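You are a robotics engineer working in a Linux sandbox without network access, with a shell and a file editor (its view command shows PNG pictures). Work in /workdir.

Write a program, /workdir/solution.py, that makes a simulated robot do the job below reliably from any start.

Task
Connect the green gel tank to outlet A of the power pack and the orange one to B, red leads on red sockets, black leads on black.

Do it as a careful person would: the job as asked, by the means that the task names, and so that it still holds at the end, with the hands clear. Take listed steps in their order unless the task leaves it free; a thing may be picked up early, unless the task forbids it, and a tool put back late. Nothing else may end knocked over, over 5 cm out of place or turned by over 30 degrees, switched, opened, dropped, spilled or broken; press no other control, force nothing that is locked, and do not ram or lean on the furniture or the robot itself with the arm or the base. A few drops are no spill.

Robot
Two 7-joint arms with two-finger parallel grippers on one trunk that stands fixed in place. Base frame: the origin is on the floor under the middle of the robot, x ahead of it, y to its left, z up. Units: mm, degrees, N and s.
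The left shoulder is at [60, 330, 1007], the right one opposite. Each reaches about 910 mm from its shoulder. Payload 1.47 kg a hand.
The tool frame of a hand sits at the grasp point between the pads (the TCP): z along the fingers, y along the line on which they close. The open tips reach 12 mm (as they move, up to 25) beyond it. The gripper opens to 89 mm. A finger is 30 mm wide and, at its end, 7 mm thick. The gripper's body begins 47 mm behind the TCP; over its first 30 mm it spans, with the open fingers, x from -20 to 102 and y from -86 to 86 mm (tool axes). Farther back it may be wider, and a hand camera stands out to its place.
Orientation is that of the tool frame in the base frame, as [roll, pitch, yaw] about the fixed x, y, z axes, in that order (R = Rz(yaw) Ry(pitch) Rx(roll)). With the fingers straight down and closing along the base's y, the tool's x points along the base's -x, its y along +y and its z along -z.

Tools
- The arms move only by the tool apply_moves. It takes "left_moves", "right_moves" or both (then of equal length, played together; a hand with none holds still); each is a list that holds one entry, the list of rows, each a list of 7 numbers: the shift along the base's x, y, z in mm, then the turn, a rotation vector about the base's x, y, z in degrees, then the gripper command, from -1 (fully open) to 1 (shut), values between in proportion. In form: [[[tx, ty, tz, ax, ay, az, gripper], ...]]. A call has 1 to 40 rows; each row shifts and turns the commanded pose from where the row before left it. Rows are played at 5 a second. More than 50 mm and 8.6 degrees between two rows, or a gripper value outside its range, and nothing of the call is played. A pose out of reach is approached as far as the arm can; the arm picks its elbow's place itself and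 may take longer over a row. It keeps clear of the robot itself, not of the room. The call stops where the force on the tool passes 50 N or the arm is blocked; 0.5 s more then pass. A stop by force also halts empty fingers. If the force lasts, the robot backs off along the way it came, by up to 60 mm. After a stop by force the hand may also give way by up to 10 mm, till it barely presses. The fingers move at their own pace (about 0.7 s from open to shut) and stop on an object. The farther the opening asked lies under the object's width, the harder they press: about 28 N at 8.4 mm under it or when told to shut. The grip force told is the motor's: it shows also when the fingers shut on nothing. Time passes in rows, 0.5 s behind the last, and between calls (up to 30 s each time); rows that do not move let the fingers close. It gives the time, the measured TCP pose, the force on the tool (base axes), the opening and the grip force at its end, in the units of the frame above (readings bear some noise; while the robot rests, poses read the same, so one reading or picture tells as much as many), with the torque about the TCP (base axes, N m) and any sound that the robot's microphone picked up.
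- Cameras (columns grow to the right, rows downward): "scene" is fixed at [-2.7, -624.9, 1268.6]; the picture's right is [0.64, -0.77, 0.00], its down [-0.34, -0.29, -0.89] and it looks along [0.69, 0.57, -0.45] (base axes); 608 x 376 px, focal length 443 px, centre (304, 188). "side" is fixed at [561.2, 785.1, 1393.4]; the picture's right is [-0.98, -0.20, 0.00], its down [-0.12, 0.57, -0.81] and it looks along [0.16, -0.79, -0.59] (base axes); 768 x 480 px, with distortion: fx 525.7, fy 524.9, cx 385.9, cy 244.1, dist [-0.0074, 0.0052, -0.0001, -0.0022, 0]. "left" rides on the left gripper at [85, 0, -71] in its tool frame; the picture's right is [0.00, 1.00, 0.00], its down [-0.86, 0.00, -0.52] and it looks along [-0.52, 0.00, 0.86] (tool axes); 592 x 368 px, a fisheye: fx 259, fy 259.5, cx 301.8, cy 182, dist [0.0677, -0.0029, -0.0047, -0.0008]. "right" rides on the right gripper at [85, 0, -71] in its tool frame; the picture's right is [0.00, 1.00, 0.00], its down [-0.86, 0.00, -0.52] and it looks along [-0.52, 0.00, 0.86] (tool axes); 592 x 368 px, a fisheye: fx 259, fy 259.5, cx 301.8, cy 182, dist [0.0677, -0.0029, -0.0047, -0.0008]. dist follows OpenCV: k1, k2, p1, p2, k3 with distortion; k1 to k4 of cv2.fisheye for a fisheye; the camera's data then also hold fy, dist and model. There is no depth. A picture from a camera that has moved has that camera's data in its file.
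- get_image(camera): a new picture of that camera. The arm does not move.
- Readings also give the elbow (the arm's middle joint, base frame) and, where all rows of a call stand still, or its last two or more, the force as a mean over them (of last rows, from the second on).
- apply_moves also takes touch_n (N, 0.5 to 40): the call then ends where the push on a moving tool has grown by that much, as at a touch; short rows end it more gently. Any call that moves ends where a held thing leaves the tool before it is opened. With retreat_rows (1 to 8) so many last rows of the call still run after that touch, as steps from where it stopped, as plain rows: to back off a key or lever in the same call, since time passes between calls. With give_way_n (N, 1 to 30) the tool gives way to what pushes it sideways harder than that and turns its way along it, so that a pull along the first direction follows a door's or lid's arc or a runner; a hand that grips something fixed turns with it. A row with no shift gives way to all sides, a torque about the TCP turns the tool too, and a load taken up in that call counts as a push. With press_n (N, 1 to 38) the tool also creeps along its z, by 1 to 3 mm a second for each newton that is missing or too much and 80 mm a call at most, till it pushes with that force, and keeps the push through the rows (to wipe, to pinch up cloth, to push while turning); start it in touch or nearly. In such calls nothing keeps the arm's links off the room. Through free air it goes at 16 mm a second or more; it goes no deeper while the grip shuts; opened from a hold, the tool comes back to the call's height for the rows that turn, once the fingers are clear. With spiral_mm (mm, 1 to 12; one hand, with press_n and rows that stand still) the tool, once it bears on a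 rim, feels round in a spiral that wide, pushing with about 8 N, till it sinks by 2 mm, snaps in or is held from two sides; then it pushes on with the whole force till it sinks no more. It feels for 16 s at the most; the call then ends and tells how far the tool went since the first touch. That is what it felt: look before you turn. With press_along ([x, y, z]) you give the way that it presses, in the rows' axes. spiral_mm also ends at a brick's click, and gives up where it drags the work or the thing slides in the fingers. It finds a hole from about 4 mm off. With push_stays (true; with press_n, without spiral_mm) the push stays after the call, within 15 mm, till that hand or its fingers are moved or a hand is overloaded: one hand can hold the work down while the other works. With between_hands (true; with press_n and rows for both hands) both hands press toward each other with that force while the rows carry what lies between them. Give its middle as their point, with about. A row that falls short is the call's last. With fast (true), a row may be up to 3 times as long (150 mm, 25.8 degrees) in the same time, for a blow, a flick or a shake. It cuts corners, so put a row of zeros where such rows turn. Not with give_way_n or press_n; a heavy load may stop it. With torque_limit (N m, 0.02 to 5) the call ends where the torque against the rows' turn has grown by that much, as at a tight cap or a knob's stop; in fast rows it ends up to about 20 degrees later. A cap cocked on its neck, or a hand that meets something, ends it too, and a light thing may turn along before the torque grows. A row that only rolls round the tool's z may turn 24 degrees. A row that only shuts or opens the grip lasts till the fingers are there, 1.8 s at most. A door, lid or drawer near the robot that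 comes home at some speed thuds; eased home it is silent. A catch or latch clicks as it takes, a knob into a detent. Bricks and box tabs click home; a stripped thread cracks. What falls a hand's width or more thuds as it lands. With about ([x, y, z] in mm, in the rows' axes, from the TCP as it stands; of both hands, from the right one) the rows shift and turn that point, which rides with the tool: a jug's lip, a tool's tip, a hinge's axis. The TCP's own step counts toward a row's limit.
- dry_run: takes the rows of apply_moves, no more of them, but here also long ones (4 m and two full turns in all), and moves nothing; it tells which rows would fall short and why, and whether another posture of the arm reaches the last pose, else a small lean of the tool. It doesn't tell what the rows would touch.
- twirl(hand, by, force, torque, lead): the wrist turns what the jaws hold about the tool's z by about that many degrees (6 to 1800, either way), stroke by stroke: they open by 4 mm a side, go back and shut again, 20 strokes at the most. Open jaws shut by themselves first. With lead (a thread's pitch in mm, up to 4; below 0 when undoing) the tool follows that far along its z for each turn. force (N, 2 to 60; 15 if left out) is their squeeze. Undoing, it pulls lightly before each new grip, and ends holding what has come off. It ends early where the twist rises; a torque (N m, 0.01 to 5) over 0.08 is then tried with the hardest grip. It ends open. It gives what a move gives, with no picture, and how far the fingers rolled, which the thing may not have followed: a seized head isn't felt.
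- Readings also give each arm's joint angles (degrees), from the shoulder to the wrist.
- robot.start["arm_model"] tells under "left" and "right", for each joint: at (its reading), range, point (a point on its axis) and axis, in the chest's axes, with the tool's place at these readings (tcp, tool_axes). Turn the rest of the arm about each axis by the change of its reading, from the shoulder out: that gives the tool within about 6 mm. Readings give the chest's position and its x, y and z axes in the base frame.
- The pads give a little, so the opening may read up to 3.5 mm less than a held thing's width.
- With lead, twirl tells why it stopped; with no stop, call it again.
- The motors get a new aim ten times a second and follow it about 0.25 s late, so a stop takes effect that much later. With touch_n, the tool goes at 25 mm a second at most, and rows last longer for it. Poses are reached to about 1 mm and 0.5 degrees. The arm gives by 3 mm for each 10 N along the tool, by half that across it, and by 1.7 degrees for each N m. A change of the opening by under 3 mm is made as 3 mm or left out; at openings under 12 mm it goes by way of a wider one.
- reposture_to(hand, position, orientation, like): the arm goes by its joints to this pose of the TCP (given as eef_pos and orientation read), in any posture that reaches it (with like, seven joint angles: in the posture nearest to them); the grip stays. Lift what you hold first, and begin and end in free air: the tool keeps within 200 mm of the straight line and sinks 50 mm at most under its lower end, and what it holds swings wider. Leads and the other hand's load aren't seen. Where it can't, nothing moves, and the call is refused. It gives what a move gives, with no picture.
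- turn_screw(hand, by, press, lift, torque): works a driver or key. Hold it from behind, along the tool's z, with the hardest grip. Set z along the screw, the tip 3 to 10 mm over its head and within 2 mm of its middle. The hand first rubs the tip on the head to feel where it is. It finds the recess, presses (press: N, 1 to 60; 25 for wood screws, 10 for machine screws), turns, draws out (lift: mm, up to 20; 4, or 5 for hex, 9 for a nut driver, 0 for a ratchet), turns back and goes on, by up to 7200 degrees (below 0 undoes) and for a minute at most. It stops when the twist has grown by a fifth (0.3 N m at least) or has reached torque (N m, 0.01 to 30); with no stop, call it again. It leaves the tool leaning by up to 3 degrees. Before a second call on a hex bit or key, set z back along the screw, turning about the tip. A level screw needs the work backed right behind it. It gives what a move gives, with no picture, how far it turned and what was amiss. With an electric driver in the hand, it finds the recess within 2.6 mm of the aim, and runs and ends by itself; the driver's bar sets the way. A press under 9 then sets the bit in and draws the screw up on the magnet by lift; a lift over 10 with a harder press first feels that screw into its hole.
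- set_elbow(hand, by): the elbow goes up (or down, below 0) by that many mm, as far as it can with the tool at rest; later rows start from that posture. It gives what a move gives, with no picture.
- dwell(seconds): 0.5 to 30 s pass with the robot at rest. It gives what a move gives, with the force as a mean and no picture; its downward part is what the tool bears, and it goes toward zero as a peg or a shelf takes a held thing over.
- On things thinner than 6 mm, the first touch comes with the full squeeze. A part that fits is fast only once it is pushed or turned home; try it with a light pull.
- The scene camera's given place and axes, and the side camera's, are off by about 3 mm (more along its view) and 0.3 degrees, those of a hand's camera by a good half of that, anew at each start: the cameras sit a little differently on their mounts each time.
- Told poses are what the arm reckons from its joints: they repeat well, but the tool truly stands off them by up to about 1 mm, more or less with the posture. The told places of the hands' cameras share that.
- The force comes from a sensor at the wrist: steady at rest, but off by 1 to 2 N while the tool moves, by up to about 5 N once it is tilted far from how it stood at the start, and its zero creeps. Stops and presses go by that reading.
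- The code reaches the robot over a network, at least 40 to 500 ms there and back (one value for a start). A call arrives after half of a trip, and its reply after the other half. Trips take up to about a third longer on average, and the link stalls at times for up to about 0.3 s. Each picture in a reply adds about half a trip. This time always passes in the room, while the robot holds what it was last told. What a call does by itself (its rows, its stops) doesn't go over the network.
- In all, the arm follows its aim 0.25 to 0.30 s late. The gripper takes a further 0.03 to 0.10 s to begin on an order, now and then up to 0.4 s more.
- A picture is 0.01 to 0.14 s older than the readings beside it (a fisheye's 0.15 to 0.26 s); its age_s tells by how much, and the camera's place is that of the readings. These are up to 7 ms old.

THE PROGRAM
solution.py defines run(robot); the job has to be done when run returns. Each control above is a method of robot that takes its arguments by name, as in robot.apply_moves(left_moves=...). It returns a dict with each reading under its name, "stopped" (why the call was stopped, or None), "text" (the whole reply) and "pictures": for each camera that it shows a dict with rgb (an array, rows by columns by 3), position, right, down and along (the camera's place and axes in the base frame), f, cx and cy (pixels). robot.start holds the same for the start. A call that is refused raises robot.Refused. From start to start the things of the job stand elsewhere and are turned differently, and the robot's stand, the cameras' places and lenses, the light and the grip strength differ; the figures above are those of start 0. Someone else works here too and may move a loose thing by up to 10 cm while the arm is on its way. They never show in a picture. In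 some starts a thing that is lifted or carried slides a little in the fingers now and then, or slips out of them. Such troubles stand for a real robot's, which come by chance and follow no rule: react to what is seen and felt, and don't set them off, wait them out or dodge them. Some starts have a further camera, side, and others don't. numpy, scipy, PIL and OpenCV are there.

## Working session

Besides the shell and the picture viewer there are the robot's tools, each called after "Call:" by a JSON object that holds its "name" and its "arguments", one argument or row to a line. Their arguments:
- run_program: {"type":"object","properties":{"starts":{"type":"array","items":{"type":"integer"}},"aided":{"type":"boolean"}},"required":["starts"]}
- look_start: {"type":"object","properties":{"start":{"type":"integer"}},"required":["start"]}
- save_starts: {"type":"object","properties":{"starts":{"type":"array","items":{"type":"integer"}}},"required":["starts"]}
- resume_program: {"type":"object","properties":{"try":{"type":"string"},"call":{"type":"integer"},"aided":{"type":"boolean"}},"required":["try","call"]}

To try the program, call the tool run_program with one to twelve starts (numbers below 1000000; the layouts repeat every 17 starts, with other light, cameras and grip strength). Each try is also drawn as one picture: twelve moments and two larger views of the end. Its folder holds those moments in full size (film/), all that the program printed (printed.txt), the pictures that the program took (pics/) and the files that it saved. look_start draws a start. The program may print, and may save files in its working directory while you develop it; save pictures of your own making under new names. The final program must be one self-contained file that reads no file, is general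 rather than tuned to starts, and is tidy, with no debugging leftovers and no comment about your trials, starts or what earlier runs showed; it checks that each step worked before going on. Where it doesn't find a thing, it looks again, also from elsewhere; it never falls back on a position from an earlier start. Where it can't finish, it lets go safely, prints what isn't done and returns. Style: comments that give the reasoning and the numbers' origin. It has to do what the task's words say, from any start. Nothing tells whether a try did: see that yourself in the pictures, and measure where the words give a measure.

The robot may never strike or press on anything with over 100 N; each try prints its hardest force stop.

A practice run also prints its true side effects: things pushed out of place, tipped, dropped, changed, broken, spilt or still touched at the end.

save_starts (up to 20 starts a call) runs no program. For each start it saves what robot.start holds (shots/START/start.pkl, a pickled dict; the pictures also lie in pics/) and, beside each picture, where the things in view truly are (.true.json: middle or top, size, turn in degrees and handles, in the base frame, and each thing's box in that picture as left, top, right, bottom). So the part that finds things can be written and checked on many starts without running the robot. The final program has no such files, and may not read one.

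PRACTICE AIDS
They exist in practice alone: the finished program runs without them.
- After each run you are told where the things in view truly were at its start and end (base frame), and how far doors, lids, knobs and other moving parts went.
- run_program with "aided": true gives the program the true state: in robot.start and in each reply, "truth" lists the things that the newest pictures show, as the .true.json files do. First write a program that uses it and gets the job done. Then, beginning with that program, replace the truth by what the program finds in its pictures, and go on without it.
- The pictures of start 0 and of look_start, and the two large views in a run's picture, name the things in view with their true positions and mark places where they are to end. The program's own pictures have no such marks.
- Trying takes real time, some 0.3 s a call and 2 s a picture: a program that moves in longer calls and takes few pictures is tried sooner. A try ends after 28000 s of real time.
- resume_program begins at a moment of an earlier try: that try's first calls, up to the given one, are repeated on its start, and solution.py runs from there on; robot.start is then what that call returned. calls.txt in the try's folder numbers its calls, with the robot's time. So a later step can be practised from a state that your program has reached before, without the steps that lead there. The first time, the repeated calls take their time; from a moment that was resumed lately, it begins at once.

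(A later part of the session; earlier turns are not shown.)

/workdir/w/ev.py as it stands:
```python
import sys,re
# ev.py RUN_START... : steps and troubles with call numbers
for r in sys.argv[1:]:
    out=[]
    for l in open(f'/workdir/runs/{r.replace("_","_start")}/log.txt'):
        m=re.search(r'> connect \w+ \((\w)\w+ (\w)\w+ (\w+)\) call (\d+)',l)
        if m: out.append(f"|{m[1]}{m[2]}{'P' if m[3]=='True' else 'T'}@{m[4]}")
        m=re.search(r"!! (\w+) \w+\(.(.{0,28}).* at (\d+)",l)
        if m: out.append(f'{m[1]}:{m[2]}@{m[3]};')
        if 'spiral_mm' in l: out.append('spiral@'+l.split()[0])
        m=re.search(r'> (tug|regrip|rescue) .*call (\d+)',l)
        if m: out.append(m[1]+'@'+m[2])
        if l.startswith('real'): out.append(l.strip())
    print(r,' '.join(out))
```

Call:
{"name": "run_program", "arguments": {
  "starts": [153005,153006,153008,153011,153013,153015,153016,153012,153004,153001,153002,153014],
  "aided": true
}}

```text
start 153005: the program ran to its end; ended at 1056 s after 468 calls; force stops 0; side effects: none; picture: runs/045_start153005/film.png
truly, at the start (base frame, mm): red lead middle [709.0, 306.0, 742.0]; red banana plug middle [567.0, 258.0, 746.0], turned -70.0 degrees; red banana plug middle [552.0, 300.0, 746.0], turned -70.0 degrees; black lead middle [793.0, 403.0, 742.0]; black banana plug middle [651.0, 341.0, 746.0], turned -75.0 degrees; black banana plug middle [639.0, 385.0, 746.0], turned -75.0 degrees; black lead middle [815.0, -323.0, 742.0]; black banana plug middle [661.0, -329.0, 746.0], turned -79.0 degrees; black banana plug middle [669.0, -373.0, 746.0], turned -79.0 degrees; red lead middle [727.0, -418.0, 742.0]; red banana plug middle [572.0, -412.0, 746.0], turned -84.0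 degrees; red banana plug middle [577.0, -457.0, 746.0], turned -84.0 degrees; electrophoresis tank middle [667.0, 163.0, 780.0], turned 179.0 degrees
truly, at the end (base frame, mm): red lead middle [594.0, 147.0, 818.0]; red banana plug middle [592.0, 164.0, 834.0], turned -155.0 degrees; red banana plug middle [638.0, 16.0, 780.0], turned 87.0 degrees; black lead middle [637.0, 164.0, 819.0]; black banana plug middle [641.0, 57.0, 780.0], turned 87.0 degrees; black banana plug middle [742.0, 162.0, 834.0], turned -146.0 degrees; black lead middle [652.0, -168.0, 808.0]; black banana plug middle [740.0, -205.0, 834.0], turned -37.0 degrees; black banana plug middle [635.0, -36.0, 780.0], turned -93.0 degrees; red lead middle [542.0, -173.0, 776.0]; red banana plug middle [633.0, -78.0, 780.0], turned 87.0 degrees; red banana plug middle [590.0, -205.0, 834.0], turned -35.0 degrees; electrophoresis tank middle [665.0, -205.0, 780.0], turned 180.0 degrees; electrophoresis tank middle [667.0, 163.0, 780.0], turned 179.0 degrees; gel power pack middle [725.0, -16.0, 787.0], turned -94.0 degrees
truly, parts that move: tip box lid turns from 0 (shut) to 110 (open) degrees: -0 at the start, -0 to -0 on the way, -0 at the end
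red socket of the green tank: the plug sits badly in the fingers
All eight plugs are in.

start 153006: the program ran to its end; ended at 1056 s after 424 calls; force stops 0; side effects: none; picture: runs/045_start153006/film.png
truly, at the start (base frame, mm): red lead middle [703.0, 311.0, 742.0]; red banana plug middle [554.0, 269.0, 746.0], turned -83.0 degrees; red banana plug middle [548.0, 313.0, 746.0], turned -83.0 degrees; black lead middle [788.0, 391.0, 742.0]; black banana plug middle [634.0, 399.0, 746.0], turned -101.0 degrees; black banana plug middle [643.0, 443.0, 746.0], turned -101.0 degrees; black lead middle [796.0, -291.0, 744.0]; black banana plug middle [642.0, -280.0, 746.0], turned -87.0 degrees; black banana plug middle [646.0, -325.0, 746.0], turned -82.0 degrees; red lead middle [796.0, -349.0, 742.0]; red banana plug middle [644.0, -385.0, 746.0], turned -82.0 degrees; red banana plug middle [665.0, -423.0, 746.0], turned -70.0 degrees; electrophoresis tank middle [672.0, 156.0, 780.0], turned 175.0 degrees
truly, at the end (base frame, mm): red lead middle [593.0, 131.0, 818.0]; red banana plug middle [597.0, 162.0, 835.0], turned -138.0 degrees; red banana plug middle [642.0, -4.0, 780.0], turned 94.0 degrees; black lead middle [645.0, 136.0, 817.0]; black banana plug middle [638.0, 38.0, 780.0], turned 93.0 degrees; black banana plug middle [746.0, 150.0, 835.0], turned -144.0 degrees; black lead middle [660.0, -165.0, 811.0]; black banana plug middle [740.0, -195.0, 835.0], turned -65.0 degrees; black banana plug middle [644.0, -56.0, 780.0], turned 92.0 degrees; red lead middle [589.0, -211.0, 790.0]; red banana plug middle [646.0, -97.0, 780.0], turned 93.0 degrees; red banana plug middle [590.0, -197.0, 834.0], turned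 -33.0 degrees; electrophoresis tank middle [672.0, 156.0, 780.0], turned 175.0 degrees; electrophoresis tank middle [665.0, -196.0, 780.0], turned -179.0 degrees; gel power pack middle [731.0, -25.0, 787.0], turned -87.0 degrees
truly, parts that move: tip box lid turns from 0 (shut) to 110 (open) degrees: -0 at the start, -0 to -0 on the way, -0 at the end
All eight plugs are in.

start 153008: the program ran to its end; ended at 1208 s after 541 calls; force stops 0; side effects: none; picture: runs/045_start153008/film.png
truly, at the start (base frame, mm): red lead middle [719.0, 261.0, 742.0]; red banana plug middle [565.0, 272.0, 746.0], turned -102.0 degrees; red banana plug middle [575.0, 316.0, 746.0], turned -102.0 degrees; black lead middle [754.0, 325.0, 742.0]; black banana plug middle [606.0, 367.0, 746.0], turned -114.0 degrees; black banana plug middle [624.0, 408.0, 746.0], turned -114.0 degrees; black lead middle [766.0, -288.0, 743.0]; black banana plug middle [613.0, -307.0, 746.0], turned -74.0 degrees; black banana plug middle [625.0, -351.0, 746.0], turned -74.0 degrees; red lead middle [719.0, -368.0, 742.0]; red banana plug middle [569.0, -405.0, 746.0], turned -68.0 degrees; red banana plug middle [586.0, -447.0, 746.0], turned -68.0 degrees; electrophoresis tank middle [643.0, 170.0, 781.0], turned -175.0 degrees; gel power pack middle [725.0, -20.0, 787.0], turned -90.0 degrees
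truly, at the end (base frame, mm): red lead middle [574.0, 95.0, 796.0]; red banana plug middle [569.0, 163.0, 834.0], turned -142.0 degrees; red banana plug middle [637.0, 6.0, 780.0], turned 90.0 degrees; black lead middle [620.0, 163.0, 813.0]; black banana plug middle [637.0, 48.0, 780.0], turned 90.0 degrees; black banana plug middle [719.0, 175.0, 834.0], turned -151.0 degrees; black lead middle [643.0, -130.0, 781.0]; black banana plug middle [734.0, -213.0, 834.0], turned -52.0 degrees; black banana plug middle [637.0, -46.0, 780.0], turned 90.0 degrees; red lead middle [529.0, -174.0, 783.0]; red banana plug middle [637.0, -88.0, 780.0], turned 90.0 degrees; red banana plug middle [584.0, -199.0, 834.0], turned -31.0 degrees; electrophoresis tank middle [644.0, 169.0, 780.0], turned -176.0 degrees; electrophoresis tank middle [659.0, -206.0, 780.0], turned 175.0 degrees; gel power pack middle [725.0, -20.0, 787.0], turned -90.0 degrees
truly, parts that move: tip box lid turns from 0 (shut) to 110 (open) degrees: -0 at the start, -0 to -0 on the way, -0 at the end
All eight plugs are in.

start 153011: the program ran to its end; ended at 1043 s after 477 calls; force stops 0; side effects: none; picture: runs/045_start153011/film.png
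truly, at the start (base frame, mm): red lead middle [805.0, 341.0, 743.0]; red banana plug middle [668.0, 271.0, 746.0], turned -69.0 degrees; red banana plug middle [652.0, 314.0, 746.0], turned -74.0 degrees; black lead middle [798.0, 404.0, 742.0]; black banana plug middle [646.0, 376.0, 746.0], turned -82.0 degrees; black banana plug middle [645.0, 421.0, 746.0], turned -89.0 degrees; black lead middle [812.0, -270.0, 742.0]; black banana plug middle [667.0, -323.0, 746.0], turned -62.0 degrees; black banana plug middle [688.0, -363.0, 746.0], turned -62.0 degrees; red lead middle [755.0, -431.0, 742.0]; red banana plug middle [606.0, -388.0, 746.0], turned -98.0 degrees; red banana plug middle [600.0, -432.0, 746.0], turned -98.0 degrees; electrophoresis tank middle [654.0, -207.0, 780.0], turned 174.0 degrees; electrophoresis tank middle [682.0, 159.0, 780.0], turned 175.0 degrees; gel power pack middle [718.0, -24.0, 787.0], turned -93.0 degrees
truly, at the end (base frame, mm): red lead middle [591.0, 140.0, 808.0]; red banana plug middle [607.0, 165.0, 834.0], turned -125.0 degrees; red banana plug middle [632.0, 8.0, 780.0], turned 87.0 degrees; black lead middle [650.0, 159.0, 812.0]; black banana plug middle [633.0, 50.0, 780.0], turned 87.0 degrees; black banana plug middle [757.0, 153.0, 834.0], turned -147.0 degrees; black lead middle [655.0, -162.0, 807.0]; black banana plug middle [729.0, -215.0, 834.0], turned -18.0 degrees; black banana plug middle [628.0, -44.0, 780.0], turned 86.0 degrees; red lead middle [506.0, -174.0, 791.0]; red banana plug middle [625.0, -86.0, 780.0], turned -94.0 degrees; red banana plug middle [580.0, -198.0, 834.0], turned -51.0 degrees; electrophoresis tank middle [654.0, -206.0, 780.0], turned 174.0 degrees; electrophoresis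 tank middle [682.0, 159.0, 780.0], turned 175.0 degrees; gel power pack middle [718.0, -24.0, 787.0], turned -93.0 degrees
truly, parts that move: tip box lid turns from 0 (shut) to 110 (open) degrees: -0 at the start, -0 to -0 on the way, -0 at the end
All eight plugs are in.

start 153013: the program ran to its end; ended at 1022 s after 459 calls; force stops 0; side effects: none; picture: runs/045_start153013/film.png
truly, at the start (base frame, mm): red lead middle [711.0, 244.0, 742.0]; red banana plug middle [557.0, 256.0, 746.0], turned -103.0 degrees; red banana plug middle [567.0, 300.0, 746.0], turned -103.0 degrees; black lead middle [789.0, 344.0, 742.0]; black banana plug middle [645.0, 402.0, 746.0], turned -120.0 degrees; black banana plug middle [668.0, 441.0, 746.0], turned -120.0 degrees; black lead middle [815.0, -332.0, 742.0]; black banana plug middle [662.0, -314.0, 746.0], turned -88.0 degrees; black banana plug middle [663.0, -359.0, 746.0], turned -88.0 degrees; red lead middle [719.0, -398.0, 742.0]; red banana plug middle [569.0, -358.0, 746.0], turned -96.0 degrees; red banana plug middle [564.0, -403.0, 746.0], turned -96.0 degrees; electrophoresis tank middle [640.0, 163.0, 781.0], turned -178.0 degrees; electrophoresis tank middle [681.0, -202.0, 780.0], turned -174.0 degrees; gel power pack middle [728.0, -21.0, 787.0], turned -91.0 degrees
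truly, at the end (base frame, mm): red lead middle [564.0, 87.0, 791.0]; red banana plug middle [567.0, 160.0, 834.0], turned -127.0 degrees; red banana plug middle [641.0, 7.0, 780.0], turned 89.0 degrees; black lead middle [619.0, 158.0, 814.0]; black banana plug middle [641.0, 49.0, 780.0], turned 89.0 degrees; black banana plug middle [717.0, 161.0, 835.0], turned -144.0 degrees; black lead middle [670.0, -164.0, 811.0]; black banana plug middle [755.0, -193.0, 834.0], turned -37.0 degrees; black banana plug middle [640.0, -45.0, 780.0], turned 89.0 degrees; red lead middle [597.0, -216.0, 786.0]; red banana plug middle [606.0, -210.0, 834.0], turned -36.0 degrees; red banana plug middle [638.0, -87.0, 780.0], turned 89.0 degrees; electrophoresis tank middle [642.0, 161.0, 780.0], turned -180.0 degrees; electrophoresis tank middle [681.0, -202.0, 780.0], turned -174.0 degrees; gel power pack middle [728.0, -21.0, 787.0], turned -91.0 degrees
truly, parts that move: tip box lid turns from 0 (shut) to 110 (open) degrees: -0 at the start, -0 to -0 on the way, -0 at the end; tip box lid turns from 0 (shut) to 110 (open) degrees: -0 at the start, -0 to -0 on the way, -0 at the end; tip box lid turns from 0 (shut) to 110 (open) degrees: -0 at the start, -0 to -0 on the way, -0 at the end
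All eight plugs are in.

start 153015: the program ran to its end; ended at 1088 s after 485 calls; force stops 0; side effects: none; picture: runs/045_start153015/film.png
truly, at the start (base frame, mm): red lead middle [795.0, 270.0, 742.0]; red banana plug middle [641.0, 264.0, 746.0], turned -96.0 degrees; red banana plug middle [645.0, 309.0, 746.0], turned -96.0 degrees; black lead middle [732.0, 366.0, 742.0]; black banana plug middle [578.0, 377.0, 746.0], turned -103.0 degrees; black banana plug middle [587.0, 421.0, 746.0], turned -103.0 degrees; black lead middle [705.0, -267.0, 742.0]; black banana plug middle [556.0, -309.0, 746.0], turned -66.0 degrees; black banana plug middle [574.0, -350.0, 746.0], turned -66.0 degrees; red lead middle [801.0, -358.0, 742.0]; red banana plug middle [651.0, -397.0, 746.0], turned -67.0 degrees; red banana plug middle [669.0, -439.0, 746.0], turned -67.0 degrees; electrophoresis tank middle [686.0, -206.0, 781.0], turned -176.0 degrees; gel power pack middle [720.0, -26.0, 787.0], turned -89.0 degrees; electrophoresis tank middle [650.0, 147.0, 780.0], turned -179.0 degrees
truly, at the end (base frame, mm): red lead middle [588.0, 121.0, 819.0]; red banana plug middle [575.0, 146.0, 834.0], turned -147.0 degrees; red banana plug middle [631.0, -1.0, 780.0], turned 92.0 degrees; black lead middle [617.0, 136.0, 821.0]; black banana plug middle [631.0, 41.0, 780.0], turned 91.0 degrees; black banana plug middle [725.0, 149.0, 834.0], turned -146.0 degrees; black lead middle [668.0, -127.0, 789.0]; black banana plug middle [762.0, -195.0, 834.0], turned -28.0 degrees; black banana plug middle [632.0, -53.0, 780.0], turned 90.0 degrees; red lead middle [599.0, -206.0, 802.0]; red banana plug middle [633.0, -95.0, 780.0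], turned 91.0 degrees; red banana plug middle [612.0, -208.0, 835.0], turned -32.0 degrees; electrophoresis tank middle [650.0, 147.0, 780.0], turned -179.0 degrees; electrophoresis tank middle [687.0, -202.0, 780.0], turned -175.0 degrees; gel power pack middle [720.0, -26.0, 787.0], turned -89.0 degrees
truly, parts that move: tip box lid turns from 0 (shut) to 110 (open) degrees: -0 at the start, -0 to -0 on the way, -0 at the end
All eight plugs are in.

start 153016: the program ran to its end; ended at 1166 s after 468 calls; force stops 0; side effects: none; picture: runs/045_start153016/film.png
truly, at the start (base frame, mm): red lead middle [749.0, 405.0, 742.0]; red banana plug middle [625.0, 311.0, 746.0], turned -63.0 degrees; red banana plug middle [604.0, 352.0, 746.0], turned -63.0 degrees; black lead middle [804.0, 400.0, 744.0]; black banana plug middle [651.0, 463.0, 746.0], turned -120.0 degrees; black banana plug middle [699.0, 498.0, 746.0], turned -114.0 degrees; black lead middle [779.0, -225.0, 742.0]; black banana plug middle [627.0, -253.0, 746.0], turned -71.0 degrees; black banana plug middle [642.0, -296.0, 746.0], turned -71.0 degrees; red lead middle [743.0, -402.0, 742.0]; red banana plug middle [592.0, -365.0, 746.0], turned -95.0 degrees; red banana plug middle [588.0, -410.0, 746.0], turned -95.0 degrees; electrophoresis tank middle [664.0, -156.0, 781.0], turned -179.0 degrees; gel power pack middle [711.0, 21.0, 787.0], turned -97.0 degrees
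truly, at the end (base frame, mm): red lead middle [586.0, 184.0, 809.0]; red banana plug middle [605.0, 203.0, 835.0], turned -142.0 degrees; red banana plug middle [627.0, 57.0, 780.0], turned 84.0 degrees; black lead middle [650.0, 211.0, 812.0]; black banana plug middle [632.0, 98.0, 780.0], turned 84.0 degrees; black banana plug middle [754.0, 203.0, 834.0], turned -121.0 degrees; black lead middle [682.0, -54.0, 826.0]; black banana plug middle [740.0, -153.0, 835.0], turned -56.0 degrees; black banana plug middle [621.0, 5.0, 780.0], turned 83.0 degrees; red lead middle [535.0, -132.0, 776.0]; red banana plug middle [615.0, -36.0, 780.0], turned 84.0 degrees; red banana plug middle [590.0, -158.0, 834.0], turned -21.0 degrees; electrophoresis tank middle [665.0, -155.0, 780.0], turned -178.0 degrees; electrophoresis tank middle [679.0, 203.0, 780.0], turned 180.0 degrees; gel power pack middle [711.0, 21.0, 787.0], turned -97.0 degrees
truly, parts that move: tip box lid turns from 0 (shut) to 110 (open) degrees: -0 at the start, -0 to -0 on the way, -0 at the end
All eight plugs are in.

start 153012: the program ran to its end; ended at 986 s after 445 calls; force stops 0; side effects: none; picture: runs/045_start153012/film.png
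truly, at the start (base frame, mm): red lead middle [814.0, 358.0, 742.0]; red banana plug middle [687.0, 270.0, 746.0], turned -64.0 degrees; red banana plug middle [667.0, 310.0, 746.0], turned -64.0 degrees; black lead middle [705.0, 264.0, 742.0]; black banana plug middle [551.0, 249.0, 746.0], turned -93.0 degrees; black banana plug middle [554.0, 294.0, 746.0], turned -93.0 degrees; black lead middle [759.0, -318.0, 742.0]; black banana plug middle [605.0, -308.0, 746.0], turned -86.0 degrees; black banana plug middle [608.0, -353.0, 746.0], turned -86.0 degrees; red lead middle [799.0, -446.0, 742.0]; red banana plug middle [646.0, -417.0, 746.0], turned -92.0 degrees; red banana plug middle [645.0, -462.0, 746.0], turned -92.0 degrees
truly, at the end (base frame, mm): red lead middle [607.0, 120.0, 811.0]; red banana plug middle [590.0, 165.0, 834.0], turned 116.0 degrees; red banana plug middle [634.0, -2.0, 780.0], turned 97.0 degrees; black lead middle [680.0, 139.0, 813.0]; black banana plug middle [740.0, 165.0, 834.0], turned -125.0 degrees; black banana plug middle [629.0, 40.0, 780.0], turned 96.0 degrees; black lead middle [647.0, -198.0, 811.0]; black banana plug middle [761.0, -209.0, 834.0], turned -31.0 degrees; black banana plug middle [638.0, -54.0, 780.0], turned -84.0 degrees; red lead middle [538.0, -190.0, 797.0]; red banana plug middle [644.0, -95.0, 780.0], turned -85.0 degrees; red banana plug middle [612.0, -194.0, 834.0], turned -36.0 degrees; electrophoresis tank middle [665.0, 165.0, 780.0], turned 180.0 degrees; electrophoresis tank middle [687.0, -201.0, 780.0], turned 174.0 degrees; gel power pack middle [724.0, -19.0, 787.0], turned -84.0 degrees
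truly, parts that move: tip box lid turns from 0 (shut) to 110 (open) degrees: -0 at the start, -0 to -0 on the way, -0 at the end
All eight plugs are in.

start 153004: the program ran to its end; ended at 1159 s after 448 calls; force stops 0; side effects: none; picture: runs/045_start153004/film.png
truly, at the start (base frame, mm): red lead middle [704.0, 297.0, 742.0]; red banana plug middle [551.0, 274.0, 746.0], turned -90.0 degrees; red banana plug middle [551.0, 319.0, 746.0], turned -90.0 degrees; black lead middle [791.0, 406.0, 742.0]; black banana plug middle [645.0, 355.0, 746.0], turned -79.0 degrees; black banana plug middle [637.0, 399.0, 746.0], turned -79.0 degrees; black lead middle [814.0, -291.0, 742.0]; black banana plug middle [663.0, -325.0, 746.0], turned -69.0 degrees; black banana plug middle [679.0, -367.0, 746.0], turned -69.0 degrees; red lead middle [726.0, -394.0, 742.0]; red banana plug middle [570.0, -388.0, 746.0], turned -60.0 degrees; red banana plug middle [592.0, -427.0, 746.0], turned -60.0 degrees; electrophoresis tank middle [662.0, -198.0, 780.0], turned -175.0 degrees; gel power pack middle [731.0, -18.0, 787.0], turned -89.0 degrees; electrophoresis tank middle [657.0, 166.0, 780.0], turned 178.0 degrees
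truly, at the end (base frame, mm): red lead middle [584.0, 139.0, 817.0]; red banana plug middle [582.0, 169.0, 834.0], turned -135.0 degrees; red banana plug middle [645.0, 2.0, 780.0], turned 94.0 degrees; black lead middle [632.0, 155.0, 818.0]; black banana plug middle [642.0, 43.0, 780.0], turned 94.0 degrees; black banana plug middle [732.0, 164.0, 834.0], turned -141.0 degrees; black lead middle [665.0, -157.0, 807.0]; black banana plug middle [737.0, -192.0, 834.0], turned -36.0 degrees; black banana plug middle [648.0, -50.0, 780.0], turned 93.0 degrees; red lead middle [583.0, -208.0, 788.0]; red banana plug middle [650.0, -92.0, 780.0], turned 92.0 degrees; red banana plug middle [588.0, -205.0, 834.0], turned -27.0 degrees; electrophoresis tank middle [657.0, 167.0, 780.0], turned 178.0 degrees; electrophoresis tank middle [662.0, -198.0, 780.0], turned -175.0 degrees; gel power pack middle [734.0, -19.0, 787.0], turned -87.0 degrees
truly, parts that move: tip box lid turns from 0 (shut) to 110 (open) degrees: -0 at the start, -0 to -0 on the way, -0 at the end
All eight plugs are in.

start 153001: the program ran to its end; ended at 1070 s after 473 calls; force stops 0; side effects: none; picture: runs/045_start153001/film.png
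truly, at the start (base frame, mm): red lead middle [764.0, 190.0, 742.0]; red banana plug middle [613.0, 156.0, 746.0], turned -86.0 degrees; red banana plug middle [610.0, 201.0, 746.0], turned -86.0 degrees; black lead middle [811.0, 375.0, 742.0]; black banana plug middle [667.0, 317.0, 746.0], turned -76.0 degrees; black banana plug middle [657.0, 361.0, 746.0], turned -76.0 degrees; black lead middle [754.0, -416.0, 743.0]; black banana plug middle [600.0, -409.0, 746.0], turned -88.0 degrees; black banana plug middle [605.0, -451.0, 746.0], turned -78.0 degrees; red lead middle [814.0, -428.0, 745.0]; red banana plug middle [683.0, -505.0, 746.0], turned -55.0 degrees; red banana plug middle [706.0, -541.0, 746.0], turned -48.0 degrees; electrophoresis tank middle [678.0, 60.0, 780.0], turned 174.0 degrees; electrophoresis tank middle [676.0, -319.0, 780.0], turned -179.0 degrees; gel power pack middle [725.0, -131.0, 787.0], turned -91.0 degrees
truly, at the end (base frame, mm): red lead middle [596.0, 35.0, 818.0]; red banana plug middle [604.0, 67.0, 834.0], turned -128.0 degrees; red banana plug middle [636.0, -103.0, 780.0], turned 89.0 degrees; black lead middle [652.0, 38.0, 814.0]; black banana plug middle [638.0, -61.0, 780.0], turned 89.0 degrees; black banana plug middle [753.0, 52.0, 834.0], turned -141.0 degrees; black lead middle [693.0, -278.0, 803.0]; black banana plug middle [751.0, -317.0, 834.0], turned -59.0 degrees; black banana plug middle [637.0, -155.0, 780.0], turned 88.0 degrees; red lead middle [625.0, -281.0, 816.0]; red banana plug middle [601.0, -320.0, 835.0], turned 166.0 degrees; red banana plug middle [636.0, -197.0, 780.0], turned 87.0 degrees; electrophoresis tank middle [676.0, -319.0, 780.0], turned -179.0 degrees; electrophoresis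 tank middle [678.0, 60.0, 780.0], turned 174.0 degrees; gel power pack middle [725.0, -131.0, 787.0], turned -91.0 degrees
truly, parts that move: tip box lid turns from 0 (shut) to 110 (open) degrees: -0 at the start, -0 to -0 on the way, -0 at the end; tip box lid turns from 0 (shut) to 110 (open) degrees: -0 at the start, -0 to -0 on the way, -0 at the end; tip box lid turns from 0 (shut) to 110 (open) degrees: -0 at the start, -0 to -0 on the way, -0 at the end
All eight plugs are in.

start 153002: the program ran to its end; ended at 1080 s after 494 calls; force stops 0; side effects: none; picture: runs/045_start153002/film.png
truly, at the start (base frame, mm): red lead middle [787.0, 304.0, 743.0]; red banana plug middle [637.0, 260.0, 746.0], turned -83.0 degrees; red banana plug middle [636.0, 300.0, 746.0], turned -87.0 degrees; black lead middle [728.0, 312.0, 744.0]; black banana plug middle [575.0, 343.0, 746.0], turned -112.0 degrees; black banana plug middle [593.0, 387.0, 746.0], turned -110.0 degrees; black lead middle [777.0, -348.0, 742.0]; black banana plug middle [640.0, -276.0, 746.0], turned -109.0 degrees; black banana plug middle [625.0, -318.0, 746.0], turned -109.0 degrees; red lead middle [711.0, -502.0, 727.0]; red banana plug middle [588.0, -416.0, 746.0], turned -121.0 degrees; red banana plug middle [565.0, -455.0, 746.0], turned -121.0 degrees; electrophoresis tank middle [670.0, 157.0, 780.0], turned -179.0 degrees; gel power pack middle [727.0, -13.0, 787.0], turned -88.0 degrees
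truly, at the end (base frame, mm): red lead middle [607.0, 141.0, 827.0]; red banana plug middle [595.0, 156.0, 834.0], turned -158.0 degrees; red banana plug middle [638.0, 9.0, 780.0], turned -88.0 degrees; black lead middle [670.0, 148.0, 833.0]; black banana plug middle [635.0, 51.0, 780.0], turned -88.0 degrees; black banana plug middle [745.0, 159.0, 834.0], turned -78.0 degrees; black lead middle [655.0, -164.0, 813.0]; black banana plug middle [741.0, -185.0, 834.0], turned -54.0 degrees; black banana plug middle [640.0, -42.0, 780.0], turned -87.0 degrees; red lead middle [581.0, -202.0, 787.0]; red banana plug middle [641.0, -85.0, 780.0], turned 92.0 degrees; red banana plug middle [591.0, -188.0, 834.0], turned 31.0 degrees; electrophoresis tank middle [666.0, -187.0, 780.0], turned -179.0 degrees; electrophoresis tank middle [670.0, 157.0, 780.0], turned -179.0 degrees; gel power pack middle [727.0, -13.0, 787.0], turned -88.0 degrees
truly, parts that move: tip box lid turns from 0 (shut) to 110 (open) degrees: -0 at the start, -0 to -0 on the way, -0 at the end
red socket of outlet A: the plug sits badly in the fingers
All eight plugs are in.

start 153014: the program ran to its end; ended at 1088 s after 434 calls; force stops 0; side effects: none; picture: runs/045_start153014/film.png
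truly, at the start (base frame, mm): red lead middle [769.0, 236.0, 742.0]; red banana plug middle [616.0, 261.0, 746.0], turned -108.0 degrees; red banana plug middle [630.0, 304.0, 746.0], turned -108.0 degrees; black lead middle [757.0, 470.0, 742.0]; black banana plug middle [629.0, 382.0, 746.0], turned -64.0 degrees; black banana plug middle [609.0, 423.0, 746.0], turned -64.0 degrees; black lead middle [803.0, -320.0, 745.0]; black banana plug middle [643.0, -309.0, 746.0], turned -96.0 degrees; black banana plug middle [660.0, -346.0, 746.0], turned -86.0 degrees; red lead middle [767.0, -363.0, 743.0]; red banana plug middle [622.0, -409.0, 746.0], turned -75.0 degrees; red banana plug middle [636.0, -449.0, 746.0], turned -65.0 degrees
truly, at the end (base frame, mm): red lead middle [558.0, 83.0, 793.0]; red banana plug middle [584.0, 159.0, 835.0], turned -128.0 degrees; red banana plug middle [638.0, 14.0, 780.0], turned 89.0 degrees; black lead middle [633.0, 169.0, 812.0]; black banana plug middle [638.0, 56.0, 780.0], turned 89.0 degrees; black banana plug middle [734.0, 162.0, 834.0], turned -143.0 degrees; black lead middle [709.0, -143.0, 796.0]; black banana plug middle [760.0, -184.0, 834.0], turned -16.0 degrees; black banana plug middle [636.0, -38.0, 780.0], turned 89.0 degrees; red lead middle [660.0, -158.0, 815.0]; red banana plug middle [635.0, -80.0, 780.0], turned 89.0 degrees; red banana plug middle [611.0, -200.0, 835.0], turned -12.0 degrees; electrophoresis tank middle [659.0, 160.0, 780.0], turned -179.0 degrees; electrophoresis tank middle [686.0, -192.0, 780.0], turned -174.0 degrees; gel power pack middle [725.0, -13.0, 787.0], turned -91.0 degrees
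truly, parts that move: tip box lid turns from 0 (shut) to 110 (open) degrees: -0 at the start, -0 to -0 on the way, -0 at the end
All eight plugs are in.
```

```bash
cd /workdir && for d in runs/045_*; do r=$(basename $d | sed 's/start//'); python3 w/ev.py $r | sed 's/|[a-zA-Z]*@[0-9]* //g'; grep -c "> fetch_out\|> grip_anew\|> unhook" $d/log.txt; done | paste - - | cut -c1-200
```

```text
045_153001 spiral@m65 real 2112.93	0
045_153002 pick_up:the plug sits badly in the f@83; hold_pack:a pose is out of reach')@130; real 2506.72	0
045_153004 hold_pack:a pose is out of reach')@316; real 2159.84	0
045_153005 pick_up:the plug sits badly in the f@37; real 2191.48	0
045_153006 real 1994.80	0
045_153008 spiral@m73 hold_pack:a pose is out of reach')@411; real 2247.31	0
045_153011 spiral@m56 spiral@m176 real 2034.02	0
045_153012 real 2069.59	0
045_153013 spiral@m78 real 1993.18	0
045_153014 spiral@m74 real 2112.98	0
045_153015 real 2193.85	1
045_153016 spiral@m54 real 2245.96	0
```

View /workdir/runs/045_start153012/film.png

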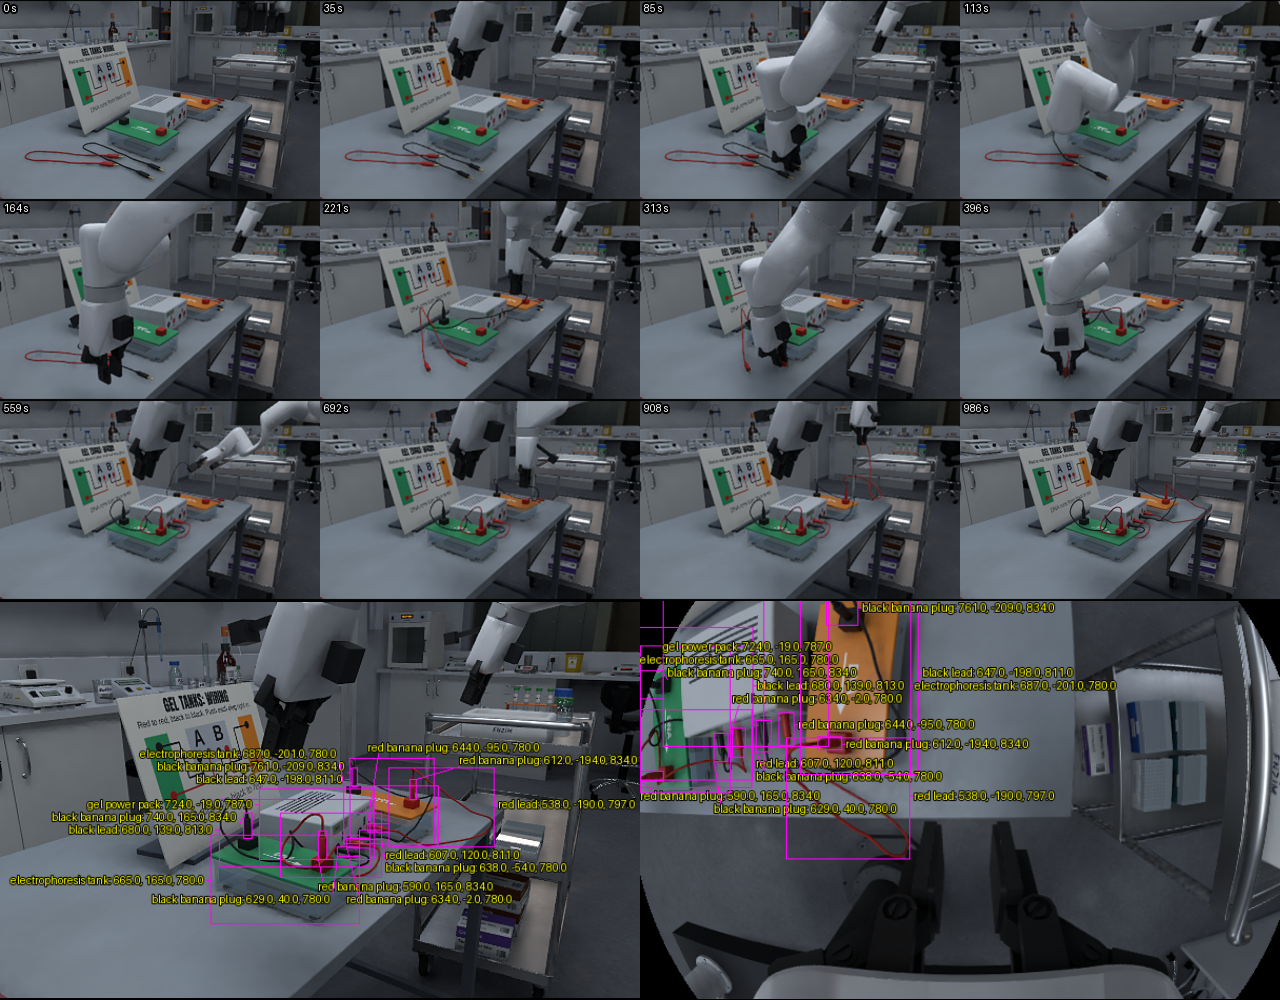

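```bash
cd /workdir && cat mk.sh && wc -l src/*.py && grep -n "def " src/50_worker.py src/30_hand.py
```

```text
#!/bin/bash
# mk.sh = dev build with logging; mk.sh final = clean build
cd /workdir
if [ "$1" = final ]; then cat src/*.py > solution.py; else cat src/*.py w/dev.py $1 > solution.py; fi
python3 -c "import ast;ast.parse(open('solution.py').read())" && (python3 -m pyflakes solution.py 2>/dev/null; wc -l solution.py)
   73 src/10_head.py
  303 src/20_see.py
  247 src/30_hand.py
  123 src/40_bench.py
  782 src/50_worker.py
 1528 total
src/50_worker.py:12:    def __init__(self, hand, bench):
src/50_worker.py:23:    def tank(self):
src/50_worker.py:27:    def lengthwise(self):
src/50_worker.py:31:    def beside(self, ahead, aside, height):
src/50_worker.py:36:    def lifted(self, height):
src/50_worker.py:43:    def home_pose(self):
src/50_worker.py:49:    def go_home(self):
src/50_worker.py:64:    def check_camera(self):
src/50_worker.py:75:    def feel_height(self):
src/50_worker.py:85:    def watch_pack(self):
src/50_worker.py:94:    def overviews(self):
src/50_worker.py:107:    def plugs_in(self, view, height):
src/50_worker.py:118:    def size_up(self):
src/50_worker.py:129:    def bare_spot(self, view, colour):
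src/50_worker.py:137:        def cost(spot):
src/50_worker.py:149:    def grasp_pose(self, plug):
src/50_worker.py:167:    def failures_at(self, point):
src/50_worker.py:170:    def spot_plug(self, colour):
src/50_worker.py:175:        def cost(plug):
src/50_worker.py:192:    def view_plug(self, plug, aside, above):
src/50_worker.py:202:    def look_down(self, plug):
src/50_worker.py:215:    def look_aside(self, top, plug):
src/50_worker.py:236:    def straddle(self, at, angles):
src/50_worker.py:259:    def grasp(self, plug):
src/50_worker.py:285:    def see_tip(self, view, within):
src/50_worker.py:298:    def fetch_out(self, plug):
src/50_worker.py:324:    def pick_up(self, plug):
src/50_worker.py:337:    def lay_out(self, colour):
src/50_worker.py:353:    def let_go(self):
src/50_worker.py:368:    def plugging_pose(self, socket, gap):
src/50_worker.py:372:        def pose(gap, *angles):
src/50_worker.py:382:    def draw_out(self):
src/50_worker.py:401:    def tipping(self, owner):
src/50_worker.py:405:        def over_post(height):
src/50_worker.py:436:    def unhook(self):
src/50_worker.py:444:    def lift_off(self):
src/50_worker.py:458:    def hoist(self, ahead, aside, top):
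src/50_worker.py:464:    def level_out(self):
src/50_worker.py:469:    def come_over(self, socket):
src/50_worker.py:473:        def near(angles):
src/50_worker.py:487:    def carry_to_tank(self, socket):
src/50_worker.py:494:    def carry_to_pack(self, socket):
src/50_worker.py:512:    def approach(self, socket):
src/50_worker.py:530:    def view_with_pin(self, inward):
src/50_worker.py:542:    def aim(self, socket, guess):
src/50_worker.py:564:    def hold_pack(self):
src/50_worker.py:584:    def release_pack(self):
src/50_worker.py:591:    def depth(self, hole, inward):
src/50_worker.py:594:    def enter(self, view, hole, inward):
src/50_worker.py:600:        def before(point, gap):
src/50_worker.py:628:    def push_home(self, hole, inward, rest):
src/50_worker.py:651:    def seat(self, socket, hole, rest):
src/50_worker.py:664:    def grip_anew(self, hole, inward):
src/50_worker.py:676:    def plug_in(self, socket):
src/50_worker.py:697:    def withdraw(self, socket):
src/50_worker.py:708:    def connect(self, socket):
src/50_worker.py:724:    def recover(self, colour):
src/50_worker.py:735:    def wire_tank(self):
src/50_worker.py:745:def get_ready(workers, bench):
src/50_worker.py:747:    def survey(shifts):
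src/50_worker.py:770:def run(robot):
src/30_hand.py:4:def tool_axes(angles):
src/30_hand.py:13:def turn_between(a, b):
src/30_hand.py:20:    def __init__(self, robot):
src/30_hand.py:24:    def call(self, tool, **arguments):
src/30_hand.py:39:    def __init__(self, link, name):
src/30_hand.py:55:    def read(self, what):
src/30_hand.py:59:    def tcp(self):
src/30_hand.py:63:    def axes(self):
src/30_hand.py:67:    def wrench(self):
src/30_hand.py:70:    def bearing(self, point):
src/30_hand.py:74:    def reaches(self, at, angles):
src/30_hand.py:80:    def within_reach(self, at, angles):
src/30_hand.py:87:    def reaching(self, at):
src/30_hand.py:94:    def look(self):
src/30_hand.py:98:    def play(self, steps, **options):
src/30_hand.py:108:    def grip(self, opening):
src/30_hand.py:112:    def steady_force(self):
src/30_hand.py:117:    def press(self, push, **options):
src/30_hand.py:122:    def travel(self, way, step, **options):
src/30_hand.py:150:    def go(self, *way, step=40):
src/30_hand.py:155:    def haul(self, *way):
src/30_hand.py:176:    def feel(self, at, newtons=3, step=5):
src/30_hand.py:180:    def raise_elbow(self):
src/30_hand.py:186:    def reposture(self, at, angles):
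src/30_hand.py:197:    def unwind(self, at, angles):
src/30_hand.py:211:    def compliance(self):
src/30_hand.py:227:    def bear(self, push, point, rest, advance=np.zeros(3)):
src/30_hand.py:240:    def unload(self, point, rest):
src/30_hand.py:244:    def holds_plug(self):
```

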